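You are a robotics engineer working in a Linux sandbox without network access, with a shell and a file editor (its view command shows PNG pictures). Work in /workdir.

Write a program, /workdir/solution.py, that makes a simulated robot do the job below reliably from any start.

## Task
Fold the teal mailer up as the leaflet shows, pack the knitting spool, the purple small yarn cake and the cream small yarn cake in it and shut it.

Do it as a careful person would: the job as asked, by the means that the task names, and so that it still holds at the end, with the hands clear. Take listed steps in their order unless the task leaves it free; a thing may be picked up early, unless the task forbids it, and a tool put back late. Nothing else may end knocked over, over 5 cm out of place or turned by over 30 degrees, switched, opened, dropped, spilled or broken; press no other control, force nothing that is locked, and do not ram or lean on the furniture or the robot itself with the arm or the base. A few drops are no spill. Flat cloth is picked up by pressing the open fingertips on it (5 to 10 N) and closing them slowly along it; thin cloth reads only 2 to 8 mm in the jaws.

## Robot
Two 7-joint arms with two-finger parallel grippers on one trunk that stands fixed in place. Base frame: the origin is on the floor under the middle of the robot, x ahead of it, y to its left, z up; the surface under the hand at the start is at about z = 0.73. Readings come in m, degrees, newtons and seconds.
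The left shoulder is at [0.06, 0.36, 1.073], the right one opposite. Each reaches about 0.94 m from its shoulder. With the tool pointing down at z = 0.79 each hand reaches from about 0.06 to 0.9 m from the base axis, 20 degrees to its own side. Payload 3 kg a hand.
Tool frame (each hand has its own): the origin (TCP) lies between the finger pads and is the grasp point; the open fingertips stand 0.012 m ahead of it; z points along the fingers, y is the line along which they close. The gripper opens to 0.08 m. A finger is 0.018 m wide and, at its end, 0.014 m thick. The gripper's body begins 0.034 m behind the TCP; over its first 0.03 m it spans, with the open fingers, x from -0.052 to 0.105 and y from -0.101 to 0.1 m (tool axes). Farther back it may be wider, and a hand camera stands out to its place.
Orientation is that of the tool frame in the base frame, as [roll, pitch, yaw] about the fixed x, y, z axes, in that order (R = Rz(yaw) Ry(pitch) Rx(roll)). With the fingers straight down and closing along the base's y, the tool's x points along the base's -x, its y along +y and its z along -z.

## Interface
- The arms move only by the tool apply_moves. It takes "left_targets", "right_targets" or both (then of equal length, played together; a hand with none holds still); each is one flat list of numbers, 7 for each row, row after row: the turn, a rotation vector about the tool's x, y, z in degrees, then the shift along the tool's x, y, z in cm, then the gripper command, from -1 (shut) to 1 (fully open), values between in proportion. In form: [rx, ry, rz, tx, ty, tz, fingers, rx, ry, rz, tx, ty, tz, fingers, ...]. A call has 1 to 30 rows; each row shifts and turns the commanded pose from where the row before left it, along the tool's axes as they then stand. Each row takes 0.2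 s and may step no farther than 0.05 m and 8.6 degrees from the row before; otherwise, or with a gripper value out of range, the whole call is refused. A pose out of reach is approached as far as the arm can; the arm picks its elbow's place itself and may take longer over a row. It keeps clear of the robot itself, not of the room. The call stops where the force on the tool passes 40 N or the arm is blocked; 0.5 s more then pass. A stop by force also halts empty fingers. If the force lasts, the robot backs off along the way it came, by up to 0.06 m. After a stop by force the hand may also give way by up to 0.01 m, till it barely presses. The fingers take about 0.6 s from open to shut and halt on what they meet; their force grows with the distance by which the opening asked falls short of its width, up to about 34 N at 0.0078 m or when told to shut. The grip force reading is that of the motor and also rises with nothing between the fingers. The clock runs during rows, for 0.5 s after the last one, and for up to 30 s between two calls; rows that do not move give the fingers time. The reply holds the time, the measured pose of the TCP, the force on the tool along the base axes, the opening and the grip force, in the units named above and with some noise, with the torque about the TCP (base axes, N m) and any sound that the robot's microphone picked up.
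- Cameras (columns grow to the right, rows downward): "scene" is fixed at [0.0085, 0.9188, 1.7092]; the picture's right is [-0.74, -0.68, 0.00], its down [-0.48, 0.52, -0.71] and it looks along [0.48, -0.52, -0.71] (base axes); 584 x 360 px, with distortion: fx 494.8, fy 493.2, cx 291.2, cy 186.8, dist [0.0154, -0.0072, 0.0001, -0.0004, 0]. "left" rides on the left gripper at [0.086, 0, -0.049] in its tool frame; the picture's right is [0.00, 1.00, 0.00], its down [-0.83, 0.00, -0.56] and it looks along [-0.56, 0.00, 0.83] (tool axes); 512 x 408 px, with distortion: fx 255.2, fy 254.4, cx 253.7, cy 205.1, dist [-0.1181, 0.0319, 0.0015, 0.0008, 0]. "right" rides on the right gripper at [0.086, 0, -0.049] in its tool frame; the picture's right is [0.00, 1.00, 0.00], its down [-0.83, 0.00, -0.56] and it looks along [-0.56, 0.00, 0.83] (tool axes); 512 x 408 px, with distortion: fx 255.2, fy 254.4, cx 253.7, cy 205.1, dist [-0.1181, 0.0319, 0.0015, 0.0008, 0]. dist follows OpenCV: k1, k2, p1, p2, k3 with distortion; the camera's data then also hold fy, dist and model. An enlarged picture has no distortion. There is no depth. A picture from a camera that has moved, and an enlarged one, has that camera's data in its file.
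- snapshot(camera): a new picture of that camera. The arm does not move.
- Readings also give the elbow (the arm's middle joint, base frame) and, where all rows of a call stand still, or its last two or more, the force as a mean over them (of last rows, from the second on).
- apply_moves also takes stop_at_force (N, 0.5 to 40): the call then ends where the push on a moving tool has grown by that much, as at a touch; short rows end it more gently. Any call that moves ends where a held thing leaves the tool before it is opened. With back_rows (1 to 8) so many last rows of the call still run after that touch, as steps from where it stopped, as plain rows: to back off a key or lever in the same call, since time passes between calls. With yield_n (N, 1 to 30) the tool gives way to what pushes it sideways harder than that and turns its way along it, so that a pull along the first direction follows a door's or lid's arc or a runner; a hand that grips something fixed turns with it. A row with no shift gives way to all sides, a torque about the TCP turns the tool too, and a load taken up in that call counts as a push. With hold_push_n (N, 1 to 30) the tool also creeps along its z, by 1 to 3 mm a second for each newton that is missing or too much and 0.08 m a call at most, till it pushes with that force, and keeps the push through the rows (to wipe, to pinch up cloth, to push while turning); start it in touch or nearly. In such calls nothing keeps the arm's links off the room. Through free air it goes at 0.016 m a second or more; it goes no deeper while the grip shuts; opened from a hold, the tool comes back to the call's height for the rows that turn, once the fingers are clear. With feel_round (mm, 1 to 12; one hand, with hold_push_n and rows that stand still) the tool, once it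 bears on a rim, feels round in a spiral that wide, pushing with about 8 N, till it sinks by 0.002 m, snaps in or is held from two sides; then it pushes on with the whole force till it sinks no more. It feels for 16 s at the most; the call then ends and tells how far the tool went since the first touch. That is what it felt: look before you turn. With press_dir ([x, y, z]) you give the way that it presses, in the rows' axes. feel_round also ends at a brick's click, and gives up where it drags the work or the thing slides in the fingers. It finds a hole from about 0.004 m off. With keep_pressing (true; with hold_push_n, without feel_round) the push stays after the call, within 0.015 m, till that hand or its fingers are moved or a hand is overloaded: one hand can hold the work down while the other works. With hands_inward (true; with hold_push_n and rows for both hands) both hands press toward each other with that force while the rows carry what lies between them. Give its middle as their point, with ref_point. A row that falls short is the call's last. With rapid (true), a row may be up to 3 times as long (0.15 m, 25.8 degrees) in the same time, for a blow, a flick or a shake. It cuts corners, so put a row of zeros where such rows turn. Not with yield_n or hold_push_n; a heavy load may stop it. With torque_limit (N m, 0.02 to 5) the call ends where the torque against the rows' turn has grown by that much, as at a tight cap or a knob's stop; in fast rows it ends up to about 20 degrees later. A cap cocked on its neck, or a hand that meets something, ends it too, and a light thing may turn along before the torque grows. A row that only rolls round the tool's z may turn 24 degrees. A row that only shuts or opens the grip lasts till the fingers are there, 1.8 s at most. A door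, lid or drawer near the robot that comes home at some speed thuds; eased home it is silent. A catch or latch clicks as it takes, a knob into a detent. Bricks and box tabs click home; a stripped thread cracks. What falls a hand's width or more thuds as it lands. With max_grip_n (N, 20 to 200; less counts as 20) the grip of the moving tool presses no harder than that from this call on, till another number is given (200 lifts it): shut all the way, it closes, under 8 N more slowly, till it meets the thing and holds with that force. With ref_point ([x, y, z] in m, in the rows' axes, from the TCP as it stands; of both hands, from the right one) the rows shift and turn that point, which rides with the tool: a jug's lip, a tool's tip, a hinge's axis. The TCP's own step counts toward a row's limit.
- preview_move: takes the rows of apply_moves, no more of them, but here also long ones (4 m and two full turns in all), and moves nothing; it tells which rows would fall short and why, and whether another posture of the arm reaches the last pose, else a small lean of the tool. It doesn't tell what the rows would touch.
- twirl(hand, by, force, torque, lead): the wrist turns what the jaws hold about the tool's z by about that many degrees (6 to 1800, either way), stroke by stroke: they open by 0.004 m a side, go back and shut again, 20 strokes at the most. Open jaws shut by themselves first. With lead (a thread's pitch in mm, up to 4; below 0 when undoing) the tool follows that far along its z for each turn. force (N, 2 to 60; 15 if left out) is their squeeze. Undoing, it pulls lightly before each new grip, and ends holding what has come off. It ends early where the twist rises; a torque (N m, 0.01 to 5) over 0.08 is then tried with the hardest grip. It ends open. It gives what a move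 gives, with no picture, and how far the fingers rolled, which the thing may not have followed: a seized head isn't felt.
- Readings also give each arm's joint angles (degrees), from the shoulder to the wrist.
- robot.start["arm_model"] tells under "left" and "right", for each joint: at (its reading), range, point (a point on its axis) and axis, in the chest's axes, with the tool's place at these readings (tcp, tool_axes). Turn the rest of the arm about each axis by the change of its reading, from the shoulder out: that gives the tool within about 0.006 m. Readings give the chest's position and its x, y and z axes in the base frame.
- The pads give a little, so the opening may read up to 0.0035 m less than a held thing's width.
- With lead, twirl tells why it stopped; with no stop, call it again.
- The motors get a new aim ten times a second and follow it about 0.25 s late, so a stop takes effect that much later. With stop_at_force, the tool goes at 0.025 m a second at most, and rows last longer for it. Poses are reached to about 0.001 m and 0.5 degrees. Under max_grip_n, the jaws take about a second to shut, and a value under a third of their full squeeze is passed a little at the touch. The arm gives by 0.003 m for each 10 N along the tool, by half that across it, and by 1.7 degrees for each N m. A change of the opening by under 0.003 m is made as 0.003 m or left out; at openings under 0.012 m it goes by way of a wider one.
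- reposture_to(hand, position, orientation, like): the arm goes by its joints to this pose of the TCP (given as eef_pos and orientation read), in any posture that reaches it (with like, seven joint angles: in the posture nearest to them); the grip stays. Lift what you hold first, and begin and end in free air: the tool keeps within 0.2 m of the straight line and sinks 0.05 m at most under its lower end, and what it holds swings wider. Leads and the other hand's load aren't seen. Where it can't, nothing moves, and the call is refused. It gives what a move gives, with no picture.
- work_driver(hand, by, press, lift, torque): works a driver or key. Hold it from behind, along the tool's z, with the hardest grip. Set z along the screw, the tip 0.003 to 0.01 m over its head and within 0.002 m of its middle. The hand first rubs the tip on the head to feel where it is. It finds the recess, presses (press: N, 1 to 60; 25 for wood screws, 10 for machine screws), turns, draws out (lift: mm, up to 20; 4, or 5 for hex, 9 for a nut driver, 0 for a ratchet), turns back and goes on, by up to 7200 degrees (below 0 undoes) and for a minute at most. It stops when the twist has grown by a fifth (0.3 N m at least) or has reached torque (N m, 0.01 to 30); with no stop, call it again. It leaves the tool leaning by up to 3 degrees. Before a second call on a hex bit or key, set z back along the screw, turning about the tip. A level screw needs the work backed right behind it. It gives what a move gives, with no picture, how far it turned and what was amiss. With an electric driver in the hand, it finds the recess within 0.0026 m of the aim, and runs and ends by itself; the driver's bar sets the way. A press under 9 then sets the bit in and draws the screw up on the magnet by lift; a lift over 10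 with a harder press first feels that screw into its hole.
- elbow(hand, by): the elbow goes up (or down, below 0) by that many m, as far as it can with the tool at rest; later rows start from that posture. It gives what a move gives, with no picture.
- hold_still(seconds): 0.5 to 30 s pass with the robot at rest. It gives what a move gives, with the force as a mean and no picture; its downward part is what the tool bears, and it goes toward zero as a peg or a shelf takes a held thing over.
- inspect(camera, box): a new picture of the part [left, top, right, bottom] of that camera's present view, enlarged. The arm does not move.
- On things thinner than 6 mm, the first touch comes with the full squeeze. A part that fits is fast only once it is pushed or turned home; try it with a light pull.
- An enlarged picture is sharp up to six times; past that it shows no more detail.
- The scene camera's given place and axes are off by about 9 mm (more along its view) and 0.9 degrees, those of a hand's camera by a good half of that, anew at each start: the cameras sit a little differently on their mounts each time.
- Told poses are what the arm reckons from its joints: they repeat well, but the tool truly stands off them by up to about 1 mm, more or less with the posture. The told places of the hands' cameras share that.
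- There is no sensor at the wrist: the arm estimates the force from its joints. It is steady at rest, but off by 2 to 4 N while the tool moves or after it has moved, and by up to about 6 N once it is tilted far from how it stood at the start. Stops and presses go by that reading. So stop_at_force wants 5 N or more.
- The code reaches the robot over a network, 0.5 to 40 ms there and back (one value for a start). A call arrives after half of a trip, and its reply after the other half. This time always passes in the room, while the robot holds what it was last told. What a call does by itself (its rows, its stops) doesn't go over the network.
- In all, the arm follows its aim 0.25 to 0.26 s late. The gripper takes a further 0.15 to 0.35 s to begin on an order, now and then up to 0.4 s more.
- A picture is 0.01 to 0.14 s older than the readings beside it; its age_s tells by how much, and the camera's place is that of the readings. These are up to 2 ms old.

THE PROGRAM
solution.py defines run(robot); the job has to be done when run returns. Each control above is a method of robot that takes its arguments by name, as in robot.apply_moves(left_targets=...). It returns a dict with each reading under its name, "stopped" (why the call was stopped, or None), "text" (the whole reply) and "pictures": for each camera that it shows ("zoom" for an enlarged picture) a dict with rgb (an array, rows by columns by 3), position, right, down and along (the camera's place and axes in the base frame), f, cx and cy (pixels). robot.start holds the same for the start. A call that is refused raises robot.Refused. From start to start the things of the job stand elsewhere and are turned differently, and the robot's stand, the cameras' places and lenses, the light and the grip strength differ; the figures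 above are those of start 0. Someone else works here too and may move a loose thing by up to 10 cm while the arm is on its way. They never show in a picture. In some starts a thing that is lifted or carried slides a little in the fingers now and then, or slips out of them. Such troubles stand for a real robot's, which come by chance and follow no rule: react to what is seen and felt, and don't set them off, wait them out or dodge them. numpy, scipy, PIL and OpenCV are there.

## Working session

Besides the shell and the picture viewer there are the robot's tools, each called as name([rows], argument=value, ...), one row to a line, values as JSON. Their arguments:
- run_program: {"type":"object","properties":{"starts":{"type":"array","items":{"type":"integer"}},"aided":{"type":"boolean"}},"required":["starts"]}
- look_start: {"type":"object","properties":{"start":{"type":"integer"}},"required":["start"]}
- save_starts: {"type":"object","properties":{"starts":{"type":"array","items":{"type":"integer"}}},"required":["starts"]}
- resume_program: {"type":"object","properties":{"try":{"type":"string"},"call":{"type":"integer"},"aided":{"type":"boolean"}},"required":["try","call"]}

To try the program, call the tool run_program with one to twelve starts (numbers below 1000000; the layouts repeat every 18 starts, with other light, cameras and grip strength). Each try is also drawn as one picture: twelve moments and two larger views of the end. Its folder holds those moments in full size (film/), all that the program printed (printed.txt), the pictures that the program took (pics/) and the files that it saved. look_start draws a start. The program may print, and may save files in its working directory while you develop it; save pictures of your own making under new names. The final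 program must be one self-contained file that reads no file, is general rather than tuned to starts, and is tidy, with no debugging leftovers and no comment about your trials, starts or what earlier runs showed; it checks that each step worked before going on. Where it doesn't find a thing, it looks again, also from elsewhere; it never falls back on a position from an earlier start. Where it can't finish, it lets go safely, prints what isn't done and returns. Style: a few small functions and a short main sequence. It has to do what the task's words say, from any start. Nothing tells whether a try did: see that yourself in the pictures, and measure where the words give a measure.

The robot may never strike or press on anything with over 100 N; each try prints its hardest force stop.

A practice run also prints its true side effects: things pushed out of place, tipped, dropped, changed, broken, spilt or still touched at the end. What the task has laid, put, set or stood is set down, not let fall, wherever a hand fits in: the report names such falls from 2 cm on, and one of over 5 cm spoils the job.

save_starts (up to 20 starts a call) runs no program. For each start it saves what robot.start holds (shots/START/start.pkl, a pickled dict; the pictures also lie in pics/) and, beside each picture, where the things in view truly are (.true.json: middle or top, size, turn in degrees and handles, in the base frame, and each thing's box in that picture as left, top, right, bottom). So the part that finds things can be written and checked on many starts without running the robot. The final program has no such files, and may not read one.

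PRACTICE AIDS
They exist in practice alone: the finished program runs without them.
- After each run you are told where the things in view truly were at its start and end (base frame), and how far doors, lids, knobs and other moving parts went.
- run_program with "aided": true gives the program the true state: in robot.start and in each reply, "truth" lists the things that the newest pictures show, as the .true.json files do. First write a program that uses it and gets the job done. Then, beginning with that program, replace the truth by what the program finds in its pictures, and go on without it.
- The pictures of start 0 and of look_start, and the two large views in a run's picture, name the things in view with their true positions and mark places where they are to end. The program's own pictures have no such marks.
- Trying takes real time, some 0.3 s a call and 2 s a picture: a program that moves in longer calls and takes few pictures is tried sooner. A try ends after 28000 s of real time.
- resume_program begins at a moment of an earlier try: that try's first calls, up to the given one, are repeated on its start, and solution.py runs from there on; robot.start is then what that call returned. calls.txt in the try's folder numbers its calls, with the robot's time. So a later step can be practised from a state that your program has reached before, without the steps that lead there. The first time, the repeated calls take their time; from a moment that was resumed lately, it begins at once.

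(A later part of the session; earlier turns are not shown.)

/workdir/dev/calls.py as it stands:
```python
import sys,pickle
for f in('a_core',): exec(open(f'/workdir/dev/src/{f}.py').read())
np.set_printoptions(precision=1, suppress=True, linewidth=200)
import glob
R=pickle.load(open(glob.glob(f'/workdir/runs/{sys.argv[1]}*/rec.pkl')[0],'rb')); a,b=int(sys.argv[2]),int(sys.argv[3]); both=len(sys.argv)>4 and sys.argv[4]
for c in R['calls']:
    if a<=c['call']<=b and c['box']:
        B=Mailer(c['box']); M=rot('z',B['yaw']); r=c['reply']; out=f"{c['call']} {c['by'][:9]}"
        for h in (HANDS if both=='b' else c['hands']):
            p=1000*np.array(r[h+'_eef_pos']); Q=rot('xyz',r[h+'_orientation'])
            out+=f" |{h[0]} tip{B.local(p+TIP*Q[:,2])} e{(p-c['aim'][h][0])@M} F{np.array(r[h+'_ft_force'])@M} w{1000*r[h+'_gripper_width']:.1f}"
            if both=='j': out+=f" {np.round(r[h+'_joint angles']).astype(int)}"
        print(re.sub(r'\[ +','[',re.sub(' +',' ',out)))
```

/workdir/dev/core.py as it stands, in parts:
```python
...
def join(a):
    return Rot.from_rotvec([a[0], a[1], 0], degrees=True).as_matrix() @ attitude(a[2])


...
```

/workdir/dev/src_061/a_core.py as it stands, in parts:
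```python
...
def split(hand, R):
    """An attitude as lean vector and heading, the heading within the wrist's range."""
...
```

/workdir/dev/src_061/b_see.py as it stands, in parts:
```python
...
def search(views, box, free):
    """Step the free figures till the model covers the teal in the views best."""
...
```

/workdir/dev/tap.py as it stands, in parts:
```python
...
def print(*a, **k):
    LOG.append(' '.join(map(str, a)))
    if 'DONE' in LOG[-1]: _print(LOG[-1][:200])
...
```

run_program(starts=[25,31,35,21,24,33], aided=true)

```text
start 25: the program ran to its end; ended at 908 s after 603 calls; force stops 1, the hardest at 40 N; side effects: none; picture: runs/061_start25/film.png
truly, at the start (base frame, m): teal mailer middle [0.579, 0.201, 0.731], turned 40.0 degrees; knitting spool middle [0.632, -0.165, 0.751], turned 155.0 degrees; teal mailer inside top [0.576, 0.204, 0.733], turned 40.0 degrees; small yarn cake middle [0.587, -0.235, 0.753], turned -25.0 degrees; small yarn cake middle [0.572, -0.322, 0.753], turned 15.0 degrees; teal mailer back wall middle [0.524, 0.265, 0.731], turned to -0.0 degrees (shut 90.0, open 0.0); teal mailer right back ear middle [0.612, 0.338, 0.731], turned to 0.0 degrees (shut 90.0, open 0.0); teal mailer lid middle [0.471, 0.327, 0.731], turned to -0.0 degrees (shut 90.0, open 0.0); teal mailer left back ear middle [0.438, 0.189, 0.731], turned to 0.0 degrees (shut 90.0, open 0.0); teal mailer right outer wall middle [0.671, 0.279, 0.731], turned to -0.0 degrees (shut 90.0, open 0.0); teal mailer front wall middle [0.633, 0.137, 0.731], turned to 0.0 degrees (shut 90.0, open 0.0); teal mailer left outer wall middle [0.486, 0.122, 0.731], turned to -0.0 degrees (shut 90.0, open 0.0); wooden tray middle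 [0.598, -0.24, 0.737], turned 155.0 degrees; teal mailer right wall top middle [0.694, 0.299, 0.731], turned to 0.0 degrees (shut 90.0, open 0.0); teal mailer right lid wing middle [0.548, 0.394, 0.731], turned to 0.0 degrees (shut 90.0, open 0.0); teal mailer left wall top middle [0.463, 0.102, 0.731], turned to 0.0 degrees (shut 90.0, open 0.0)
truly, at the end (base frame, m): teal mailer right wall top middle [0.602, 0.082, 0.787], turned to 81.8 degrees (shut 90.0, open 0.0); teal mailer left wall top middle [0.564, 0.259, 0.787], turned to 90.4 degrees (shut 90.0, open 0.0); teal mailer right lid wing middle [0.6, 0.09, 0.765], turned to 88.9 degrees (shut 90.0, open 0.0); teal mailer right outer wall middle [0.603, 0.079, 0.759], turned to 89.5 degrees (shut 90.0, open 0.0); teal mailer right inner wall middle [0.601, 0.086, 0.76], turned to 97.3 degrees (shut 90.0, open 0.0); teal mailer left lid wing middle [0.565, 0.251, 0.765], turned to 88.8 degrees (shut 90.0, open 0.0); teal mailer left outer wall middle [0.563, 0.262, 0.759], turned to 89.5 degrees (shut 90.0, open 0.0); teal mailer left inner wall middle [0.564, 0.255, 0.759], turned to 88.8 degrees (shut 90.0, open 0.0); teal mailer lid middle [0.583, 0.17, 0.785], turned to 90.3 degrees (shut 90.0, open 0.0); teal mailer tuck flap middle [0.534, 0.16, 0.76], turned to 98.9 degrees (shut 90.0, open 0.0); teal mailer front wall middle [0.527, 0.158, 0.759], turned to 89.4 degrees (shut 90.0, open 0.0); teal mailer back wall middle [0.638, 0.182, 0.759], turned to 91.3 degrees (shut 90.0, open 0.0); wooden tray middle [0.598, -0.24, 0.737], turned 155.0 degrees; kit box leaflet middle [0.995, 0.33, 0.863], turned -74.0 degrees; red jumper middle [0.966, -0.007, 0.754], its own corners (two of the hem, then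 the upper outer ends) [[0.979, 0.09, 0.735], [1.054, -0.093, 0.733], [0.991, -0.049, 0.738], [0.911, -0.012, 0.733]], the middle of its top edge [1.032, 0.017, 0.731], 20% lying open
truly, parts that move: teal mailer back wall turns from 90 (shut) to 0 (open) degrees: -0 at the start, -0.1 to 144.1 on the way, 91.3 at the end; teal mailer right back ear turns from 90 (shut) to 0 (open) degrees: 0 at the start, -18.1 to 144.7 on the way, 89.5 at the end; teal mailer lid turns from 90 (shut) to 0 (open) degrees: -0 at the start, -36.8 to 91.5 on the way, 90.3 at the end; teal mailer left back ear turns from 90 (shut) to 0 (open) degrees: 0 at the start, -18.1 to 142.4 on the way, 89.5 at the end; teal mailer right outer wall turns from 90 (shut) to 0 (open) degrees: -0 at the start, -4.8 to 90.5 on the way, 89.5 at the end; teal mailer front wall turns from 90 (shut) to 0 (open) degrees: 0 at the start, 0 to 143.2 on the way, 89.4 at the end; teal mailer left outer wall turns from 90 (shut) to 0 (open) degrees: -0 at the start, -0 to 90.3 on the way, 89.5 at the end; teal mailer right wall top turns from 90 (shut) to 0 (open) degrees: 0 at the start, -0.2 to 88.4 on the way, 81.8 at the end
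DONE

start 31: the program ran to its end; ended at 788 s after 510 calls; force stops 0; side effects: none; picture: runs/061_start31/film.png
truly, at the start (base frame, m): teal mailer middle [0.647, 0.132, 0.731], turned 0.0 degrees; knitting spool middle [0.514, -0.228, 0.751], turned -104.0 degrees; teal mailer inside top [0.647, 0.136, 0.733], turned 0.0 degrees; small yarn cake middle [0.591, -0.26, 0.753], turned 76.0 degrees; small yarn cake middle [0.679, -0.258, 0.753], turned 116.0 degrees; wooden tray middle [0.594, -0.248, 0.737], turned -104.0 degrees; teal mailer back wall middle [0.647, 0.216, 0.731], turned to -0.0 degrees (shut 90.0, open 0.0); teal mailer right back ear middle [0.762, 0.214, 0.731], turned to 0.0 degrees (shut 90.0, open 0.0); teal mailer right outer wall middle [0.768, 0.132, 0.731], turned to -0.0 degrees (shut 90.0, open 0.0); teal mailer front wall middle [0.647, 0.048, 0.731], turned to 0.0 degrees (shut 90.0, open 0.0); teal mailer lid middle [0.647, 0.298, 0.731], turned to -0.0 degrees (shut 90.0, open 0.0); teal mailer right wall top middle [0.799, 0.132, 0.731], turned to 0.0 degrees (shut 90.0, open 0.0); teal mailer left back ear middle [0.532, 0.215, 0.731], turned to 0.0 degrees (shut 90.0, open 0.0); teal mailer left outer wall middle [0.526, 0.132, 0.731], turned to -0.0 degrees (shut 90.0, open 0.0); teal mailer right lid wing middle [0.749, 0.299, 0.731], turned to 0.0 degrees (shut 90.0, open 0.0); teal mailer right front ear middle [0.762, 0.049, 0.731], turned to -0.0 degrees (shut 90.0, open 0.0)
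truly, at the end (base frame, m): teal mailer right wall top middle [0.599, 0.086, 0.787], turned to 84.1 degrees (shut 90.0, open 0.0); teal mailer left wall top middle [0.562, 0.262, 0.787], turned to 84.4 degrees (shut 90.0, open 0.0); teal mailer right lid wing middle [0.597, 0.093, 0.765], turned to 88.9 degrees (shut 90.0, open 0.0); teal mailer right outer wall middle [0.599, 0.082, 0.759], turned to 89.5 degrees (shut 90.0, open 0.0); teal mailer right inner wall middle [0.598, 0.089, 0.76], turned to 95.1 degrees (shut 90.0, open 0.0); teal mailer left lid wing middle [0.563, 0.255, 0.765], turned to 88.9 degrees (shut 90.0, open 0.0); teal mailer left outer wall middle [0.561, 0.265, 0.759], turned to 89.5 degrees (shut 90.0, open 0.0); teal mailer left inner wall middle [0.563, 0.258, 0.76], turned to 94.8 degrees (shut 90.0, open 0.0); teal mailer lid middle [0.581, 0.174, 0.785], turned to 90.7 degrees (shut 90.0, open 0.0); teal mailer tuck flap middle [0.532, 0.164, 0.759], turned to 99.4 degrees (shut 90.0, open 0.0); teal mailer front wall middle [0.525, 0.162, 0.759], turned to 89.5 degrees (shut 90.0, open 0.0); teal mailer back wall middle [0.635, 0.185, 0.759], turned to 91.3 degrees (shut 90.0, open 0.0); wooden tray middle [0.594, -0.248, 0.737], turned -105.0 degrees; kit box leaflet middle [0.99, 0.36, 0.863], turned -90.0 degrees; red jumper middle [0.966, -0.007, 0.754], its own corners (two of the hem, then the upper outer ends) [[0.979, 0.089, 0.735], [1.054, -0.093, 0.733], [0.991, -0.05, 0.738], [0.911, -0.013, 0.733]], the middle of its top edge [1.032, 0.017, 0.731], 20% lying open
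truly, parts that move: teal mailer back wall turns from 90 (shut) to 0 (open) degrees: -0 at the start, -0.1 to 144.3 on the way, 91.3 at the end; teal mailer right back ear turns from 90 (shut) to 0 (open) degrees: 0 at the start, -18.4 to 146.4 on the way, 89.5 at the end; teal mailer right outer wall turns from 90 (shut) to 0 (open) degrees: -0 at the start, -4.1 to 90.5 on the way, 89.5 at the end; teal mailer front wall turns from 90 (shut) to 0 (open) degrees: 0 at the start, 0 to 143.5 on the way, 89.5 at the end; teal mailer lid turns from 90 (shut) to 0 (open) degrees: -0 at the start, -38.1 to 91.5 on the way, 90.7 at the end; teal mailer right wall top turns from 90 (shut) to 0 (open) degrees: 0 at the start, -0.2 to 88.6 on the way, 84.1 at the end; teal mailer left back ear turns from 90 (shut) to 0 (open) degrees: 0 at the start, -18.4 to 145.8 on the way, 89.5 at the end; teal mailer left outer wall turns from 90 (shut) to 0 (open) degrees: -0 at the start, -0 to 90.5 on the way, 89.5 at the end
DONE

start 35: the program ran to its end; ended at 844 s after 538 calls; force stops 0; side effects: none; picture: runs/061_start35/film.png
truly, at the start (base frame, m): teal mailer middle [0.609, 0.22, 0.731], turned -81.0 degrees; knitting spool middle [0.601, -0.184, 0.751], turned -48.0 degrees; teal mailer inside top [0.613, 0.221, 0.733], turned -81.0 degrees; small yarn cake middle [0.669, -0.137, 0.753], turned 132.0 degrees; small yarn cake middle [0.716, -0.062, 0.753], turned 172.0 degrees; teal mailer front wall middle [0.527, 0.207, 0.731], turned to 0.0 degrees (shut 90.0, open 0.0); teal mailer left front ear middle [0.51, 0.321, 0.731], turned to -0.0 degrees (shut 90.0, open 0.0); teal mailer right front ear middle [0.546, 0.094, 0.731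], turned to -0.0 degrees (shut 90.0, open 0.0); wooden tray middle [0.661, -0.128, 0.737], turned -48.0 degrees; teal mailer left outer wall middle [0.59, 0.34, 0.731], turned to -0.0 degrees (shut 90.0, open 0.0); teal mailer right outer wall middle [0.628, 0.101, 0.731], turned to -0.0 degrees (shut 90.0, open 0.0); teal mailer left wall top middle [0.585, 0.37, 0.731], turned to 0.0 degrees (shut 90.0, open 0.0); teal mailer right wall top middle [0.633, 0.07, 0.731], turned to 0.0 degrees (shut 90.0, open 0.0); teal mailer left inner wall middle [0.581, 0.4, 0.731], turned to 0.0 degrees (shut 90.0, open 0.0); teal mailer back wall middle [0.692, 0.234, 0.731], turned to -0.0 degrees (shut 90.0, open 0.0); teal mailer right inner wall middle [0.638, 0.04, 0.731], turned to 0.0 degrees (shut 90.0, open 0.0)
truly, at the end (base frame, m): teal mailer right wall top middle [0.616, 0.084, 0.787], turned to 81.4 degrees (shut 90.0, open 0.0); teal mailer left wall top middle [0.581, 0.261, 0.787], turned to 90.1 degrees (shut 90.0, open 0.0); teal mailer right lid wing middle [0.614, 0.092, 0.764], turned to 88.9 degrees (shut 90.0, open 0.0); teal mailer right inner wall middle [0.615, 0.088, 0.761], turned to 97.7 degrees (shut 90.0, open 0.0); teal mailer right outer wall middle [0.616, 0.081, 0.759], turned to 89.6 degrees (shut 90.0, open 0.0); teal mailer left lid wing middle [0.583, 0.254, 0.764], turned to 88.9 degrees (shut 90.0, open 0.0); teal mailer left outer wall middle [0.581, 0.265, 0.759], turned to 89.5 degrees (shut 90.0, open 0.0); teal mailer left inner wall middle [0.582, 0.258, 0.759], turned to 89.1 degrees (shut 90.0, open 0.0); teal mailer lid middle [0.599, 0.173, 0.784], turned to 90.9 degrees (shut 90.0, open 0.0); teal mailer tuck flap middle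 [0.55, 0.163, 0.759], turned to 99.1 degrees (shut 90.0, open 0.0); teal mailer front wall middle [0.543, 0.162, 0.759], turned to 89.4 degrees (shut 90.0, open 0.0); teal mailer back wall middle [0.653, 0.183, 0.759], turned to 91.4 degrees (shut 90.0, open 0.0); wooden tray middle [0.666, -0.134, 0.737], turned -51.0 degrees; kit box leaflet middle [1.009, 0.41, 0.863], turned -81.0 degrees
truly, parts that move: teal mailer front wall turns from 90 (shut) to 0 (open) degrees: 0 at the start, 0 to 142.8 on the way, 89.4 at the end; teal mailer left front ear turns from 90 (shut) to 0 (open) degrees: -0 at the start, -18.3 to 150.7 on the way, 89.5 at the end; teal mailer right front ear turns from 90 (shut) to 0 (open) degrees: -0 at the start, -18.3 to 151.3 on the way, 89.5 at the end; teal mailer left outer wall turns from 90 (shut) to 0 (open) degrees: -0 at the start, -0 to 90.4 on the way, 89.5 at the end; teal mailer right outer wall turns from 90 (shut) to 0 (open) degrees: -0 at the start, -3.4 to 90.6 on the way, 89.6 at the end; teal mailer left wall top turns from 90 (shut) to 0 (open) degrees: 0 at the start, 0 to 98.2 on the way, 90.1 at the end; teal mailer right wall top turns from 90 (shut) to 0 (open) degrees: 0 at the start, -0.2 to 87.5 on the way, 81.4 at the end; teal mailer left inner wall turns from 90 (shut) to 0 (open) degrees: 0 at the start, 0 to 105.4 on the way, 89.1 at the end
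DONE

start 21: the program ran to its end; ended at 919 s after 588 calls; force stops 1, the hardest at 46 N; side effects: none; picture: runs/061_start21/film.png
truly, at the start (base frame, m): teal mailer middle [0.569, 0.21, 0.731], turned -124.0 degrees; knitting spool middle [0.581, -0.121, 0.751], turned -161.0 degrees; teal mailer inside top [0.572, 0.208, 0.733], turned -124.0 degrees; small yarn cake middle [0.597, -0.202, 0.753], turned 19.0 degrees; small yarn cake middle [0.647, -0.275, 0.753], turned 59.0 degrees; teal mailer left front ear middle [0.564, 0.352, 0.731], turned to -0.0 degrees (shut 90.0, open 0.0); teal mailer left outer wall middle [0.636, 0.311, 0.731], turned to -0.0 degrees (shut 90.0, open 0.0); teal mailer left wall top middle [0.653, 0.337, 0.731], turned to 0.0 degrees (shut 90.0, open 0.0); teal mailer front wall middle [0.5, 0.257, 0.731], turned to 0.0 degrees (shut 90.0, open 0.0); teal mailer left inner wall middle [0.67, 0.362, 0.731], turned to 0.0 degrees (shut 90.0, open 0.0); teal mailer left back ear middle [0.702, 0.26, 0.731], turned to 0.0 degrees (shut 90.0, open 0.0); teal mailer back wall middle [0.639, 0.164, 0.731], turned to -0.0 degrees (shut 90.0, open 0.0); teal mailer right front ear middle [0.437, 0.161, 0.731], turned to -0.0 degrees (shut 90.0, open 0.0); teal mailer right outer wall middle [0.502, 0.11, 0.731], turned to -0.0 degrees (shut 90.0, open 0.0); teal mailer left lid wing middle [0.765, 0.202, 0.731], turned to 0.0 degrees (shut 90.0, open 0.0); wooden tray middle [0.609, -0.198, 0.737], turned -161.0 degrees
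truly, at the end (base frame, m): teal mailer right wall top middle [0.545, 0.081, 0.787], turned to 82.6 degrees (shut 90.0, open 0.0); teal mailer left wall top middle [0.507, 0.257, 0.787], turned to 89.5 degrees (shut 90.0, open 0.0); teal mailer right lid wing middle [0.543, 0.089, 0.765], turned to 89.4 degrees (shut 90.0, open 0.0); teal mailer right outer wall middle [0.546, 0.078, 0.759], turned to 89.5 degrees (shut 90.0, open 0.0); teal mailer right inner wall middle [0.544, 0.085, 0.76], turned to 96.6 degrees (shut 90.0, open 0.0); teal mailer left lid wing middle [0.508, 0.25, 0.765], turned to 88.8 degrees (shut 90.0, open 0.0); teal mailer left outer wall middle [0.506, 0.261, 0.759], turned to 89.5 degrees (shut 90.0, open 0.0); teal mailer left inner wall middle [0.508, 0.254, 0.76], turned to 89.7 degrees (shut 90.0, open 0.0); teal mailer lid middle [0.526, 0.169, 0.785], turned to 90.6 degrees (shut 90.0, open 0.0); teal mailer tuck flap middle [0.477, 0.159, 0.759], turned to 98.8 degrees (shut 90.0, open 0.0); teal mailer front wall middle [0.471, 0.157, 0.759], turned to 89.4 degrees (shut 90.0, open 0.0); teal mailer back wall middle [0.581, 0.181, 0.759], turned to 91.3 degrees (shut 90.0, open 0.0); wooden tray middle [0.609, -0.198, 0.737], turned -161.0 degrees; red jumper middle [0.916, 0.043, 0.754], its own corners (two of the hem, then the upper outer ends) [[0.929, 0.14, 0.735], [1.004, -0.043, 0.733], [0.941, 0.001, 0.738], [0.861, 0.038, 0.733]], the middle of its top edge [0.982, 0.067, 0.731], 20% lying open
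truly, parts that move: teal mailer left front ear turns from 90 (shut) to 0 (open) degrees: -0 at the start, -21.5 to 151.1 on the way, 89.5 at the end; teal mailer left outer wall turns from 90 (shut) to 0 (open) degrees: -0 at the start, -0 to 90.5 on the way, 89.5 at the end; teal mailer left wall top turns from 90 (shut) to 0 (open) degrees: 0 at the start, 0 to 99.6 on the way, 89.5 at the end; teal mailer front wall turns from 90 (shut) to 0 (open) degrees: 0 at the start, 0 to 144 on the way, 89.4 at the end; teal mailer left inner wall turns from 90 (shut) to 0 (open) degrees: 0 at the start, 0 to 108.3 on the way, 89.7 at the end; teal mailer left back ear turns from 90 (shut) to 0 (open) degrees: 0 at the start, -20.9 to 143.5 on the way, 89.5 at the end; teal mailer back wall turns from 90 (shut) to 0 (open) degrees: -0 at the start, -0.1 to 145.2 on the way, 91.3 at the end; teal mailer right front ear turns from 90 (shut) to 0 (open) degrees: -0 at the start, -21.5 to 154.2 on the way, 89.5 at the end
DONE

start 24: the program ran to its end; ended at 869 s after 571 calls; force stops 2, the hardest at 40 N; side effects: none; picture: runs/061_start24/film.png
truly, at the start (base frame, m): teal mailer middle [0.561, 0.161, 0.731], turned -106.0 degrees; knitting spool middle [0.691, -0.181, 0.751], turned 119.0 degrees; teal mailer inside top [0.564, 0.16, 0.733], turned -106.0 degrees; small yarn cake middle [0.614, -0.211, 0.753], turned -61.0 degrees; small yarn cake middle [0.551, -0.274, 0.753], turned -21.0 degrees; teal mailer front wall middle [0.48, 0.185, 0.731], turned to 0.0 degrees (shut 90.0, open 0.0); teal mailer right front ear middle [0.449, 0.074, 0.731], turned to -0.0 degrees (shut 90.0, open 0.0); teal mailer left front ear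 middle [0.513, 0.294, 0.731], turned to -0.0 degrees (shut 90.0, open 0.0); teal mailer right outer wall middle [0.527, 0.045, 0.731], turned to -0.0 degrees (shut 90.0, open 0.0); teal mailer left outer wall middle [0.595, 0.277, 0.731], turned to -0.0 degrees (shut 90.0, open 0.0); teal mailer back wall middle [0.641, 0.137, 0.731], turned to -0.0 degrees (shut 90.0, open 0.0); teal mailer right wall top middle [0.518, 0.015, 0.731], turned to 0.0 degrees (shut 90.0, open 0.0); wooden tray middle [0.62, -0.222, 0.737], turned 119.0 degrees; teal mailer left wall top middle [0.603, 0.307, 0.731], turned to 0.0 degrees (shut 90.0, open 0.0); teal mailer right inner wall middle [0.509, -0.014, 0.731], turned to 0.0 degrees (shut 90.0, open 0.0); teal mailer right back ear middle [0.608, 0.028, 0.731], turned to 0.0 degrees (shut 90.0, open 0.0)
truly, at the end (base frame, m): teal mailer right wall top middle [0.552, 0.082, 0.787], turned to 83.2 degrees (shut 90.0, open 0.0); teal mailer left wall top middle [0.515, 0.259, 0.787], turned to 89.6 degrees (shut 90.0, open 0.0); teal mailer right lid wing middle [0.55, 0.09, 0.765], turned to 88.8 degrees (shut 90.0, open 0.0); teal mailer right outer wall middle [0.553, 0.079, 0.759], turned to 89.5 degrees (shut 90.0, open 0.0); teal mailer right inner wall middle [0.551, 0.086, 0.76], turned to 96.0 degrees (shut 90.0, open 0.0); teal mailer left lid wing middle [0.516, 0.251, 0.765], turned to 88.8 degrees (shut 90.0, open 0.0); teal mailer left outer wall middle [0.515, 0.262, 0.759], turned to 89.5 degrees (shut 90.0, open 0.0); teal mailer left inner wall middle [0.516, 0.255, 0.76], turned to 89.7 degrees (shut 90.0, open 0.0); teal mailer lid middle [0.534, 0.17, 0.785], turned to 90.1 degrees (shut 90.0, open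 0.0); teal mailer tuck flap middle [0.484, 0.16, 0.76], turned to 98.6 degrees (shut 90.0, open 0.0); teal mailer front wall middle [0.478, 0.159, 0.759], turned to 89.4 degrees (shut 90.0, open 0.0); teal mailer back wall middle [0.588, 0.182, 0.759], turned to 91.3 degrees (shut 90.0, open 0.0); wooden tray middle [0.62, -0.222, 0.737], turned 119.0 degrees; red jumper middle [0.916, -0.007, 0.754], its own corners (two of the hem, then the upper outer ends) [[0.929, 0.089, 0.735], [1.004, -0.093, 0.733], [0.941, -0.05, 0.738], [0.861, -0.013, 0.733]], the middle of its top edge [0.982, 0.017, 0.731], 20% lying open; kit box leaflet middle [0.956, 0.336, 0.863], turned -85.0 degrees
truly, parts that move: teal mailer front wall turns from 90 (shut) to 0 (open) degrees: 0 at the start, 0 to 143.3 on the way, 89.4 at the end; teal mailer right front ear turns from 90 (shut) to 0 (open) degrees: -0 at the start, -19.5 to 151.8 on the way, 89.5 at the end; teal mailer left front ear turns from 90 (shut) to 0 (open) degrees: -0 at the start, -19.5 to 152.1 on the way, 89.5 at the end; teal mailer right outer wall turns from 90 (shut) to 0 (open) degrees: -0 at the start, -4.5 to 90.5 on the way, 89.5 at the end; teal mailer left outer wall turns from 90 (shut) to 0 (open) degrees: -0 at the start, -0 to 90.4 on the way, 89.5 at the end; teal mailer back wall turns from 90 (shut) to 0 (open) degrees: -0 at the start, -0.1 to 143.9 on the way, 91.3 at the end; teal mailer right wall top turns from 90 (shut) to 0 (open) degrees: 0 at the start, -0.2 to 89 on the way, 83.2 at the end; teal mailer left wall top turns from 90 (shut) to 0 (open) degrees: 0 at the start, 0 to 98.3 on the way, 89.6 at the end
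DONE

start 33: the program ran to its end; ended at 845 s after 557 calls; force stops 5, the hardest at 43 N; side effects: none; picture: runs/061_start33/film.png
truly, at the start (base frame, m): teal mailer middle [0.54, 0.154, 0.731], turned -64.0 degrees; knitting spool middle [0.553, -0.284, 0.751], turned 5.0 degrees; teal mailer inside top [0.544, 0.156, 0.733], turned -64.0 degrees; small yarn cake middle [0.557, -0.201, 0.753], turned -175.0 degrees; small yarn cake middle [0.526, -0.119, 0.753], turned -135.0 degrees; wooden tray middle [0.545, -0.203, 0.737], turned 5.0 degrees; teal mailer front wall middle [0.465, 0.117, 0.731], turned to 0.0 degrees (shut 90.0, open 0.0); teal mailer left front ear middle [0.415, 0.22, 0.731], turned to -0.0 degrees (shut 90.0, open 0.0); teal mailer back wall middle [0.615, 0.192, 0.731], turned to -0.0 degrees (shut 90.0, open 0.0); teal mailer left outer wall middle [0.486, 0.263, 0.731], turned to -0.0 degrees (shut 90.0, open 0.0); teal mailer right front ear middle [0.517, 0.015, 0.731], turned to -0.0 degrees (shut 90.0, open 0.0); teal mailer right outer wall middle [0.594, 0.046, 0.731], turned to -0.0 degrees (shut 90.0, open 0.0); teal mailer left wall top middle [0.472, 0.29, 0.731], turned to 0.0 degrees (shut 90.0, open 0.0); teal mailer left back ear middle [0.563, 0.294, 0.731], turned to 0.0 degrees (shut 90.0, open 0.0); teal mailer right wall top middle [0.608, 0.018, 0.731], turned to 0.0 degrees (shut 90.0, open 0.0); teal mailer right back ear middle [0.665, 0.089, 0.731], turned to 0.0 degrees (shut 90.0, open 0.0)
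truly, at the end (base frame, m): teal mailer middle [0.486, 0.146, 0.731], turned -61.0 degrees; knitting spool middle [0.512, 0.086, 0.75], turned 32.0 degrees; small yarn cake middle [0.464, 0.142, 0.752], turned -124.0 degrees; teal mailer tuck flap middle [0.455, 0.129, 0.842], turned to 103.5 degrees (shut 90.0, open 0.0); teal mailer right lid wing middle [0.526, 0.074, 0.811], turned to 87.9 degrees (shut 90.0, open 0.0); teal mailer left lid wing middle [0.447, 0.219, 0.811], turned to 88.2 degrees (shut 90.0, open 0.0); teal mailer lid middle [0.5, 0.153, 0.825], turned to 44.4 degrees (shut 90.0, open 0.0); teal mailer right wall top middle [0.529, 0.067, 0.787], turned to 81.7 degrees (shut 90.0, open 0.0); teal mailer left wall top middle [0.442, 0.225, 0.787], turned to 90.2 degrees (shut 90.0, open 0.0); teal mailer right inner wall middle [0.527, 0.07, 0.76], turned to 97.5 degrees (shut 90.0, open 0.0); teal mailer right outer wall middle [0.531, 0.064, 0.759], turned to 89.6 degrees (shut 90.0, open 0.0); teal mailer left outer wall middle [0.441, 0.228, 0.759], turned to 89.5 degrees (shut 90.0, open 0.0); teal mailer left inner wall middle [0.444, 0.222, 0.759], turned to 89.0 degrees (shut 90.0, open 0.0); teal mailer front wall middle [0.436, 0.119, 0.759], turned to 89.9 degrees (shut 90.0, open 0.0); teal mailer back wall middle [0.535, 0.173, 0.759], turned to 91.3 degrees (shut 90.0, open 0.0); wooden tray middle [0.545, -0.203, 0.737], turned 5.0 degrees
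truly, parts that move: teal mailer front wall turns from 90 (shut) to 0 (open) degrees: 0 at the start, 0 to 144.1 on the way, 89.9 at the end; teal mailer left front ear turns from 90 (shut) to 0 (open) degrees: -0 at the start, -21.7 to 151.3 on the way, 89.5 at the end; teal mailer back wall turns from 90 (shut) to 0 (open) degrees: -0 at the start, -0.1 to 143.9 on the way, 91.3 at the end; teal mailer left outer wall turns from 90 (shut) to 0 (open) degrees: -0 at the start, -0 to 90.4 on the way, 89.5 at the end; teal mailer right front ear turns from 90 (shut) to 0 (open) degrees: -0 at the start, -21.7 to 150.2 on the way, 89.5 at the end; teal mailer right outer wall turns from 90 (shut) to 0 (open) degrees: -0 at the start, -2.1 to 90.5 on the way, 89.6 at the end; teal mailer left wall top turns from 90 (shut) to 0 (open) degrees: 0 at the start, 0 to 98.5 on the way, 90.2 at the end; teal mailer left back ear turns from 90 (shut) to 0 (open) degrees: 0 at the start, -17.7 to 146.2 on the way, 89.5 at the end
NOT DONE: shutting the lid (stopped in row 3 (left hand): the force on the tool passed its limit at 42 N (the readings are from after the stop); the commanded pose is now the measured one)
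```

```bash
cd /workdir; python - <<'E'
import re,glob
for f in sorted(glob.glob('runs/061_*/log.txt')):
    t=open(f).read(); print('=====',f.split('/')[-2])
    steps=re.split(r'\n(?=\S)',t)
    for s in steps:
        if re.search(r'back off|low match|!|out of reach|NOT',s) or s.count('look c')>2:
            s=re.sub(r'; the commanded.*|\(the readings.*|; the comm.*','',s).replace('the held thing left the tool','LEFT').replace('stopped in row','row').replace('the force on the tool passed its limit at','F').replace(' out of reach, approached as far as the arm can','')
            s=re.sub(r' +',' ',s); s=re.sub(r"\(-?\d+, -?\d+, \d+, [^)]*\)",'',s); s=re.sub(r' [RL][ri]=\d+/\d+','',s)
            print('\n'.join(l[:170] for l in s.split('\n')))
E
```

```text
===== 061_start21
the front wall
 low match 0.11
 look c26 t30 q0.99 at 503,185,-106.0 err [-0.3 0. ] 0.3 front=-1/nan
 look c41 t51 q0.99 at 474,168,-86.6 err [-0.7 -0.3] 0.0 front=2/nan
 look c56 t71 q0.98 at 468,157,-67.0 err [-0.3 -0.2] 0.0 front=1/0
 look c71 t89 q0.96 at 466,161,-55.4 err [-0.4 0.6] -0.2 front=1/0
 look c86 t104 q0.97 at 476,171,-48.2 err [0. 0.4] -0.0 front=1/0
 look c101 t121 q0.96 at 488,175,-51.3 err [-1. 0.4] -0.2 front=0/0
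 look c123 t164 q0.94 at 488,175,-50.2 err [-0.7 0.5] 0.0 front=84/84 Rfe=-10/-8 Lfe=-8/-8
the left ears
 look c208 t299 q0.87 at 531,259,-90.1 err [-0.3 0.5] -0.1 front=85/nan lid=-14/-8
 look c229 t338 q0.92 at 531,258,-90.0 err [-0.4 0.4] 0.0 Lfe=84/84 Lbe=62/60
 look c246 t367 q0.85 at 532,259,-89.9 err [-0.7 0.6] 0.1 lid=-16/-8 Lfe=89/84 Lbe=72/79
the right wall
 ! 299 row 5 (right hand): LEFT
 ! 310 row 1 (right hand): F 46 N 
 back off: row 1 (right hand): F 46 N (the reading
 look c321 t488 q0.79 at 534,261,-89.9 err [-0.4 -0.4] 0.1 Rbe=70/80 Ro=111/52 Lbe=72/79
 ~ 359 heard: click, click
 look c373 t565 q0.92 at 535,263,-89.6 err [-0.7 1. ] 0.4 Ro=88/90 Lbe=72/79
===== 061_start24
the front wall
 look c26 t27 q1.00 at 505,169,-88.8 err [-0.1 0.2] 0.1 front=-1/0
 look c41 t48 q0.98 at 475,163,-68.7 err [-0.4 -0.3] 0.1 front=0/0
 ! 48 row 16 (left hand): F 40 N 
 back off: row 16 (left hand): F 40 N (the reading
 look c56 t67 q0.94 at 467,167,-57.7 err [-0.5 0.4] 0.0 front=2/0 Rfe=-1/0 Lfe=-2/nan
 ! 63 row 3 (left hand): F 40 N 
 back off: row 3 (left hand): F 40 N 
 look c71 t81 q0.98 at 479,172,-54.7 err [-0. 0.2] 0.0 front=1/0 Rfe=-0/0 Lfe=-2/nan
 look c87 t96 q0.98 at 486,176,-53.1 err [-0.6 0.3] -0.0 front=1/0
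 look c110 t139 q0.97 at 487,176,-52.2 err [-0.1 -0.1] 0.1 front=84/84 Rfe=-9/-7 Lfe=-6/-7
the right wall
 low match 0.68
 low match 0.68
 low match 0.66
 low match 0.64
 low match 0.65
 low match 0.64
 look c324 t476 q0.64 at 536,259,-89.9 err [-0.6 1.3] 0.1 lid=-16/-6 Rbe=90/82 Ro=51/52 Lfe=91/84 Lbe=86/80
 ~ 354 heard: click, click
 look c369 t540 q0.92 at 537,260,-89.7 err [-1.3 0. ] -0.3 Ro=86/90 Lfe=91/84 Lbe=86/80
===== 061_start25
the front wall
 low match 0.11
 look c26 t31 q0.97 at 571,209,26.0 err [0.8 0.9] -0.1 front=-1/0
 look c41 t53 q0.99 at 577,204,8.8 err [-0.8 -0. ] 0.2 front=-1/0
 look c56 t72 q0.97 at 582,193,-10.5 err [-0.2 0.4] -0.1 front=-0/0
 look c72 t94 q0.99 at 583,180,-25.3 err [0.1 0.1] 0.0 front=-1/0
 look c87 t112 q0.99 at 581,172,-38.4 err [-0.1 0.6] 0.1 front=-0/0
 look c102 t130 q0.99 at 568,181,-46.1 err [-0.8 0.4] 0.1 front=-0/0
 look c117 t145 q0.99 at 554,181,-50.5 err [-0.6 -0.5] -0.2 front=0/0
 look c132 t159 q0.98 at 546,178,-49.3 err [-0.5 -0.1] 0.1 front=-0/0
 look c155 t204 q0.98 at 546,178,-48.1 err [-0.7 0.2] -0.3 front=85/84 Rfe=-7/-7 Lfe=-6/nan
the right wall
 ! 331 row 1 (right hand): F 40 N 
 back off: row 1 (right hand): F 40 N (the reading
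 look c342 t501 q0.76 at 588,260,-90.0 err [-0.5 0.5] -0.0 Ro=112/52 Lfe=90/84 Lbe=89/79
 ~ 366 heard: click, click
 look c381 t557 q0.87 at 590,261,-89.6 err [-1.1 0.9] 0.4 Ro=88/90 Lfe=90/84 Lbe=89/78
packing the knitting spool
 look c434 t631 q0.71 at 583,171,-78.6 err [-0.6 2.1] -0.7 front=89/nan
 seek [ 633.9 -164.3] err [1.9 0.7] 0 z 0.751 tilt 0
 holding 33.3 43.1
 ! 445 row 13 (right hand): the force on the tool changed by as much as was asked
 look c456 t665 q0.72 at 583,170,-78.7 err [-0.9 2.3] -0.8 
 packed? None [49.3 2. ]
packing the cream yarn cake
 seek [ 572 -321] err [0. 1.] None z 0.753 tilt 0
 holding 41.1 5.3
 low match 0.68
 low match 0.68
 look c503 t732 q0.86 at 583,170,-78.0 err [0.7 0.9] -0.1   
 packed? [ -7.7 -18.6] [ -7.5 -17.6]
the left wing
 low match 0.69
 low match 0.69
 look c556 t821 q0.79 at 584,170,-77.9 err [0.1 1.1] 0.0 Lw=86/88   
shutting the lid
 look c589 t880 q0.73 at 580,169,-78.4 err [ 0.6 -2. ] -1.1 lid=58/55 tuck=104/103   
 low match 0.42
 look c603 t908 q0.76 at 586,171,-258.0 err [-0.1 2.6] 179.9 lid=91/nan tuck=96/nan   
===== 061_start31
the front wall
 look c26 t31 q0.99 at 579,171,-18.2 err [-0.5 0.1] -0.1 front=-0/0
 look c41 t49 q1.00 at 578,180,-26.6 err [-0.4 0. ] -0.1 front=-1/0
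 look c56 t67 q0.98 at 576,179,-35.4 err [-0.8 -0.4] -0.1 front=-1/0
 look c71 t85 q0.99 at 571,182,-41.6 err [-0.3 -0.7] -0.2 front=-0/0
 look c86 t100 q0.99 at 562,185,-46.1 err [-0.3 0.1] 0.1 front=-0/0
 look c101 t115 q1.00 at 552,185,-49.3 err [-0.4 -0.7] 0.2 front=-0/0
 look c116 t129 q1.00 at 546,181,-50.5 err [-0.1 -0.2] -0.2 front=0/0
 look c139 t173 q0.99 at 546,181,-49.7 err [-0.3 -0.3] -0.3 front=84/84 Rfe=-7/-7 Lfe=-6/nan
===== 061_start33
the front wall
 look c26 t26 q0.98 at 508,170,-59.4 err [-0.2 0.3] -0.1 front=0/0
 look c41 t42 q0.95 at 491,173,-53.2 err [-0.1 -0.1] -0.1 front=-0/0
 ! 50 row 6 (left hand): F 40 N 
 back off: row 6 (left hand): F 40 N 
 look c60 t67 q0.95 at 492,174,-52.8 err [-0.8 0.8] 0.4 front=0/0 Rfe=-2/0 Lfe=-2/nan
 look c83 t110 q0.94 at 492,173,-51.4 err [-0.5 0.4] 0.1 front=84/84 Rfe=-11/-8 Lfe=-9/-8
shutting the lid
 ! 471 row 8 (right hand): the arm was blocked (forearm on the other arm)
 back off: row 8 (right hand): the arm was blocked (forearm on the other arm)
 ! 473 row 3 (right hand): the arm was blocked
 ! 474 row 2 (left hand): the arm was blocked (arm near the other arm)
 look c479 t731 q0.78 at 517,161,-64.7 err [-1.1 0.6] -0.3 lid=-3/-4 tuck=22/21   
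 ! 499 row 4 (left hand): F 42 N 
 back off: row 4 (left hand): F 42 N 
 low match 0.63
 low match 0.49
 look c511 t781 q0.76 at 510,158,-63.2 err [0.8 1.3] -0.0 lid=46/42 tuck=100/104   
 ! 516 row 3 (left hand): F 42 N 
 back off: row 3 (left hand): F 42 N 
 look c523 t800 q0.77 at 499,153,-63.0 err [-0.8 -1.3] -0.3 lid=46/44 tuck=101/104   
 ! 528 row 2 (left hand): F 43 N 
 back off: row 2 (left hand): F 43 N 
 low match 0.64
 low match 0.70
 low match 0.67
 low match 0.44
 low match 0.67
 low match 0.64
 look c545 t827 q0.64 at 492,149,-62.2 err [ 0.5 -0.6] -0.3 lid=48/44 tuck=103/104   
 ! 550 row 3 (left hand): F 42 N 
 back off: row 3 (left hand): F 42 N 
 look c557 t845 q0.72 at 485,146,-61.9 err [-0.4 -1.4] -0.5 lid=49/44 tuck=104/104   
NOT DONE: shutting the lid (row 3 (left hand): F 42 N 
 back off: row 3 (left hand): F 42 N 

===== 061_start35
the front wall
 look c26 t29 q1.00 at 593,192,-71.9 err [-1.6 1.5] -0.0 front=-1/0
 look c41 t47 q0.98 at 574,173,-59.8 err [-1.3 2.1] -0.5 front=-2/0
 look c56 t66 q0.98 at 576,172,-51.8 err [-1. 2.1] -0.3 front=-1/0
 look c71 t83 q0.98 at 584,175,-49.7 err [-0.7 1.5] -0.2 front=-1/0
 look c94 t127 q0.97 at 585,177,-47.9 err [-0.9 1.2] -0.0 front=84/83 Rfe=-6/-6 Lfe=-5/nan
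packing the knitting spool
 low match 0.67
 low match 0.66
 look c369 t555 q0.88 at 603,170,-78.0 err [-0.8 2.2] -0.0 front=90/nan
 seek [ 606.2 -186.7] err [ 3.2 -0.7] 2 z 0.751 tilt 0
 holding 33.4 33.7
 look c391 t590 q0.74 at 603,171,-78.9 err [-1.4 2.3] -1.0 
 packed? [58.8 -5.6] [51.1 -0.3]
packing the purple yarn cake
 seek [ 673 -144] err [ 0. -1.] None z 0.753 tilt 0
 holding 40.9 4.5
 low match 0.67
 low match 0.67
 look c418 t629 q0.83 at 603,170,-77.8 err [-0.5 2.2] 0.1  
 packed? [-46.6 24.7] [-43.7 24.1]
packing the cream yarn cake
 seek [717 -68] err [-6. 2.] None z 0.753 tilt 0
 holding 41.0 3.6
 low match 0.66
 low match 0.65
 look c443 t661 q0.86 at 603,170,-77.8 err [-0.1 2.1] 0.1   
 packed? [ -8.6 -13.2] [ -9.1 -11.1]
```

```bash
cd /workdir && python dev/calls.py 061_start21 285 312 | cut -c1-130; echo; python dev/calls.py 061_start25 312 332 | cut -c1-130; echo; python dev/calls.py 061_start24 243 285 | cut -c1-130
```

```text
285 pinch |l tip[-65.6 -89.6 130.5] e[0.4 0.4 0.5] F[-1.3 1. -0.2] w49.8
286 pinch |l tip[-55.8 -56.8 34.8] e[0.2 -0.2 -0.2] F[-0.9 -0. 0.5] w49.8
287 pinch |l tip[-56. -56.8 34.9] e[0. -0.2 -0.1] F[-1.1 0.2 0.3] w2.8
288 pinch |l tip[-56.1 -56.8 34.7] e[-0.1 -0.2 3.7] F[-1.3 -1.3 8.9] w2.8
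289 raise_sid |l tip[-58.2 -56.5 37.5] e[0.1 0.1 -0. ] F[-0.2 1. 1. ] w2.8 |r tip[257.6 0.1 91.8] e[0.2 0.2 0.5] F[0. 0. 0.2] w40.
290 raise_sid |r tip[251.3 0.2 6.3] e[-0.1 0.3 0. ] F[-0.2 0.2 -0.1] w40.0
291 raise_sid |r tip[239.2 0.7 4.1] e[1.8 0.8 -0.2] F[5.6 0.6 0.4] w39.6
292 raise_sid |l tip[-57.9 -56.3 34.7] e[-1.9 0.2 3.7] F[-5.3 -1.2 9.6] w2.8 |r tip[237.8 0.4 1.8] e[2.5 0.5 -0.2] F[5.7 1.6 0.7] 
293 raise_sid |r tip[112.2 0.1 100.4] e[0.1 0.1 0.1] F[1.6 0.5 -0.1] w39.8
294 roll_over |r tip[91.7 0. 89.2] e[0.8 0. -0.1] F[3.5 -0.2 0.3] w39.8
295 roll_over |r tip[81.8 0. 67.7] e[0.3 0. 1.5] F[-0.8 0.5 1.9] w40.0
296 roll_over |r tip[81.7 0.2 56.1] e[-0.4 0.1 2.9] F[-1.5 -1.7 3.8] w40.4
297 roll_over |r tip[80.3 0.3 47.1] e[-0.2 0.3 2. ] F[-1.1 -0.6 3.6] w35.6
298 roll_over |r tip[78.8 0.4 36.5] e[0.2 0.4 2.6] F[0.1 -1. 4.5] w32.8
300 roll_over |r tip[78.9 1.5 25.3] e[-0.4 1.4 4.8] F[1.5 -1.6 7.6] w31.2
300 roll_over |r tip[78.9 1.5 25.3] e[-0.4 1.4 4.8] F[1.5 -1.6 7.6] w31.2
301 latch |r tip[81.7 1.2 23.7] e[-1.7 1.1 5.7] F[-0.8 -1.5 10.5] w25.4
302 latch |r tip[85.7 0.6 23.5] e[-2.2 0.6 4. ] F[-4.8 -0.4 6.7] w18.8
303 latch |r tip[88.2 1.1 22. ] e[0.3 1.1 2.5] F[1.3 -2.1 5.9] w9.2
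304 latch |r tip[88.1 1.6 15.5] e[-1.3 1.5 5.5] F[-2.3 -0. 8.6] w13.8
305 press |r tip[88.3 1.6 15.4] e[-1.2 1.5 6. ] F[-1.5 -1.4 9. ] w13.6
306 press |r tip[88.2 1.7 15.2] e[-1.3 1.6 9.8] F[1.5 -4. 16.5] w13.6
307 press |r tip[88. 1.9 15. ] e[-1.5 1.8 13.4] F[4. -6.2 22.4] w14.0
308 press |r tip[87.7 1.8 14.9] e[-1.8 1.7 15.5] F[5.2 -7.3 25.8] w14.0
309 press |r tip[87.6 1.9 14.7] e[-1.9 1.8 16.5] F[4.1 -6.2 27. ] w14.2
310 latch |r tip[89. 2.5 14.2] e[0. 0. 0.] F[0.1 0.1 1.8] w9.0
311 back_off |r tip[88.7 2.5 14.9] e[-0.3 -0. 0.7] F[-0.2 0.3 2.2] w29.2
312 back_off |r tip[89.2 2.8 73.6] e[0.2 0.7 -0.6] F[-0.4 0.9 -0.5] w29.2

312 latch |r tip[88.5 -0.5 19. ] e[0.6 -0.5 -0.5] F[-0. 0.3 -0.3] w13.3
313 latch |r tip[89.1 -0.2 19. ] e[1.2 -0.2 -0.5] F[-0.5 -0.8 0.3] w9.2
314 latch |r tip[89.3 0.3 13.7] e[-0.1 0.2 3.7] F[0.5 -2.5 7.9] w13.3
315 press |r tip[89.5 0.4 13.7] e[0.1 0.3 4.3] F[0.1 -2.2 9.2] w13.3
316 press |r tip[88.8 0.5 13.6] e[-0.5 0.4 8.2] F[4.9 -6.3 18.2] w13.3
317 press |r tip[88.5 0.6 13.8] e[-0.8 0.5 10.8] F[5.6 -7.8 21. ] w13.3
318 press |r tip[88.3 0.8 13.8] e[-1. 0.7 12.4] F[6.7 -8.7 23. ] w13.3
319 press |r tip[88.2 0.9 13.8] e[-1. 0.8 13.5] F[6.4 -8. 25.7] w13.3
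320 latch |r tip[88.5 1.1 13.8] e[-0.9 1. 13.5] F[5.7 -7. 24.3] w9.2
321 latch |r tip[88.2 1.1 14.2] e[-1.2 1. 13.9] F[-0.3 -1.1 0.9] w13.3
322 press |r tip[87.3 0.9 13.8] e[-2. 0.8 14.1] F[1.6 -3.8 23.4] w13.3
323 press |r tip[87.3 1. 13.8] e[-2. 0.9 15. ] F[1.6 -4.7 24.8] w13.3
324 latch |r tip[89. -0.8 19. ] e[1. -0.8 -0.5] F[-1.7 1. -3.3] w13.3
325 latch |r tip[89.3 -0. 19.3] e[1.3 -0. -0.2] F[0.4 1.1 -0.4] w9.2
326 latch |r tip[89.6 0.1 13.7] e[0.2 -0. 3.7] F[2.5 -0.9 6.1] w13.3
327 press |r tip[90. 0.1 13.7] e[0.6 -0. 4.3] F[1.3 -0.9 6.2] w13.3
328 press |r tip[88.8 0.5 13.7] e[-0.5 0.4 8.3] F[4.5 -3.7 13.7] w13.3
329 press |r tip[88.5 0.7 13.7] e[-0.8 0.6 11.2] F[6.9 -5.8 19.4] w13.3
330 press |r tip[88.5 0.7 13.7] e[-0.8 0.6 12.5] F[6.6 -5.1 22.3] w13.3
331 latch |r tip[88.6 0.9 13.7] e[0. 0. 0.] F[-0.1 1.4 1. ] w9.2
332 back_off |r tip[88.4 0.7 14.4] e[-0.2 -0.2 0.7] F[0.4 0.8 0.8] w29.2

243 raise_sid |r tip[238.6 0.9 4. ] e[1.2 0.9 -0.3] F[5.4 0.9 1. ] w39.1
244 raise_sid |l tip[-58.3 -56.4 34.8] e[-2.4 0. 3.8] F[-6.6 1.1 14.3] w2.9 |r tip[237. 0.7 2.4] e[1.7 0.7 0.4] F[6.6 0. 0.5] w38.
245 raise_sid |r tip[112.3 -0.6 99.9] e[0.3 -0.6 -0.4] F[2.5 0.3 0. ] w39.7
246 roll_over |r tip[91.2 0.5 89.9] e[0.2 0.5 0.6] F[4.5 -1.1 1.4] w39.7
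247 roll_over |r tip[81.5 -0. 67.3] e[-0.1 -0.1 1.1] F[0.7 -0.3 3.2] w40.3
248 roll_over |r tip[81.5 0.2 54.5] e[-0.6 0.1 1.3] F[0.6 -0.1 1.5] w40.3
249 roll_over |r tip[79.7 -0.2 48.8] e[-0.8 -0.3 3.7] F[1.5 -0.5 6.8] w36.0
250 roll_over |r tip[78.9 0.5 35.3] e[0.3 0.5 1.3] F[-0. 1.6 4.3] w32.8
251 roll_over |r tip[79.6 0.2 22.2] e[0.2 0.2 1.7] F[0.9 -1.2 2.8] w29.9
252 latch |r tip[83.3 -0.6 19.2] e[-0.2 -0.6 1.2] F[-1. -1.5 3.7] w22.3
253 latch |r tip[87.1 -0.5 18.5] e[-0.9 -0.5 -1. ] F[-1.6 -1. 2.9] w14.2
254 latch |r tip[88.6 0.5 18.7] e[0.6 0.4 -0.8] F[4.7 -1.3 -0.4] w9.0
255 latch |r tip[88.9 0.1 14.1] e[-0.5 0. 4.1] F[1.5 -1.3 7.7] w13.3
256 press |r tip[88.8 0.1 14. ] e[-0.6 0. 4.6] F[1.3 -1.6 7.6] w13.3
257 press |r tip[88.5 0.2 13.7] e[-0.9 0.1 8.3] F[2.8 -4.7 16.6] w13.0
258 press |r tip[87.8 0.2 13.5] e[-1.5 0. 11.9] F[5.9 -7.9 24.8] w13.0
259 press |r tip[87.7 0.2 13.5] e[-1.6 0. 13.3] F[7.2 -9.1 26.8] w13.0
260 press |r tip[87.6 0.2 13.4] e[-1.7 0. 14.1] F[8.1 -9.9 28.8] w13.0
261 latch |r tip[87.8 0.3 13.5] e[-1.5 0.1 14.2] F[8.4 -10.4 29.8] w10.7
262 latch |r tip[88.6 0.8 13.9] e[-0.8 0.6 14.6] F[-0.5 -1.6 2. ] w13.6
263 press |r tip[87.1 1.3 13.4] e[-2.2 1.1 14.7] F[5.1 -7.8 30.6] w13.3
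264 latch |r tip[88.5 -0.1 19.6] e[0.5 -0.1 0.1] F[0.1 1.3 -2.6] w13.6
265 latch |r tip[88.8 -0.1 19.7] e[0.8 -0.1 0.2] F[2.6 1.4 -0.5] w9.3
266 latch |r tip[89.3 0.6 13.5] e[-0.2 0.5 3.5] F[3.1 -2.4 7.8] w13.3
267 press |r tip[89.5 0.6 13.5] e[-0. 0.5 4.1] F[2.2 -0.5 7.8] w13.3
268 press |r tip[88.9 0.6 13.4] e[-0.5 0.5 8. ] F[3.4 -2.7 15.8] w13.3
269 press |r tip[88.4 0.7 13.4] e[-0.9 0.6 10.4] F[5.6 -6.2 22.1] w13.3
270 latch |r tip[88.1 0.8 13.5] e[-1.2 0.7 10.5] F[4.1 -4.5 21.9] w9.9
271 latch |r tip[87.6 1.2 13.8] e[-1.8 1.1 10.8] F[-2.3 -0.8 3.5] w13.6
272 press |r tip[87.4 1.3 13.5] e[-2. 1.2 11.1] F[0.5 -4. 23. ] w13.3
273 latch |r tip[88.1 -0.2 18.8] e[0.1 -0.3 -0.7] F[0.3 -0.2 -1.6] w13.6
274 latch |r tip[89. 0.1 18.8] e[1. 0. -0.7] F[5.1 0.4 -0.7] w9.3
275 latch |r tip[89.5 0.4 13.5] e[0.1 0.3 3.5] F[3.2 -1.9 5.9] w13.3
276 press |r tip[89.5 0.5 13.5] e[0.1 0.4 4.1] F[3. -1.8 6. ] w13.3
277 press |r tip[89. 0.5 13.4] e[-0.4 0.4 8. ] F[4.8 -2.7 13.8] w13.3
278 press |r tip[88.4 0.8 13.5] e[-0.9 0.6 11.4] F[7.8 -5.9 21.7] w13.3
279 press |r tip[88.3 0.8 13.5] e[-1. 0.6 12.4] F[9. -7.2 23.9] w13.3
280 latch |r tip[88. 0.9 13.6] e[-1.3 0.8 12.5] F[8.4 -6.7 23.6] w9.9
281 latch |r tip[89. 0.8 13.8] e[-0.4 0.7 12.7] F[0.8 0.1 -0.2] w13.6
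282 press |r tip[87.9 1.2 13.4] e[-1.4 1. 12.9] F[5.3 -6.8 24.7] w13.3
283 latch |r tip[87.5 0.3 19.4] e[-0.5 0.2 -0.1] F[1.9 -0.7 0.6] w13.6
284 latch |r tip[88.9 0.6 19.4] e[0.9 0.5 -0.1] F[6. 1.2 0.5] w9.3
285 latch |r tip[89. 0.1 13.5] e[-0.4 0. 3.5] F[2.2 -1. 7.2] w13.3
```

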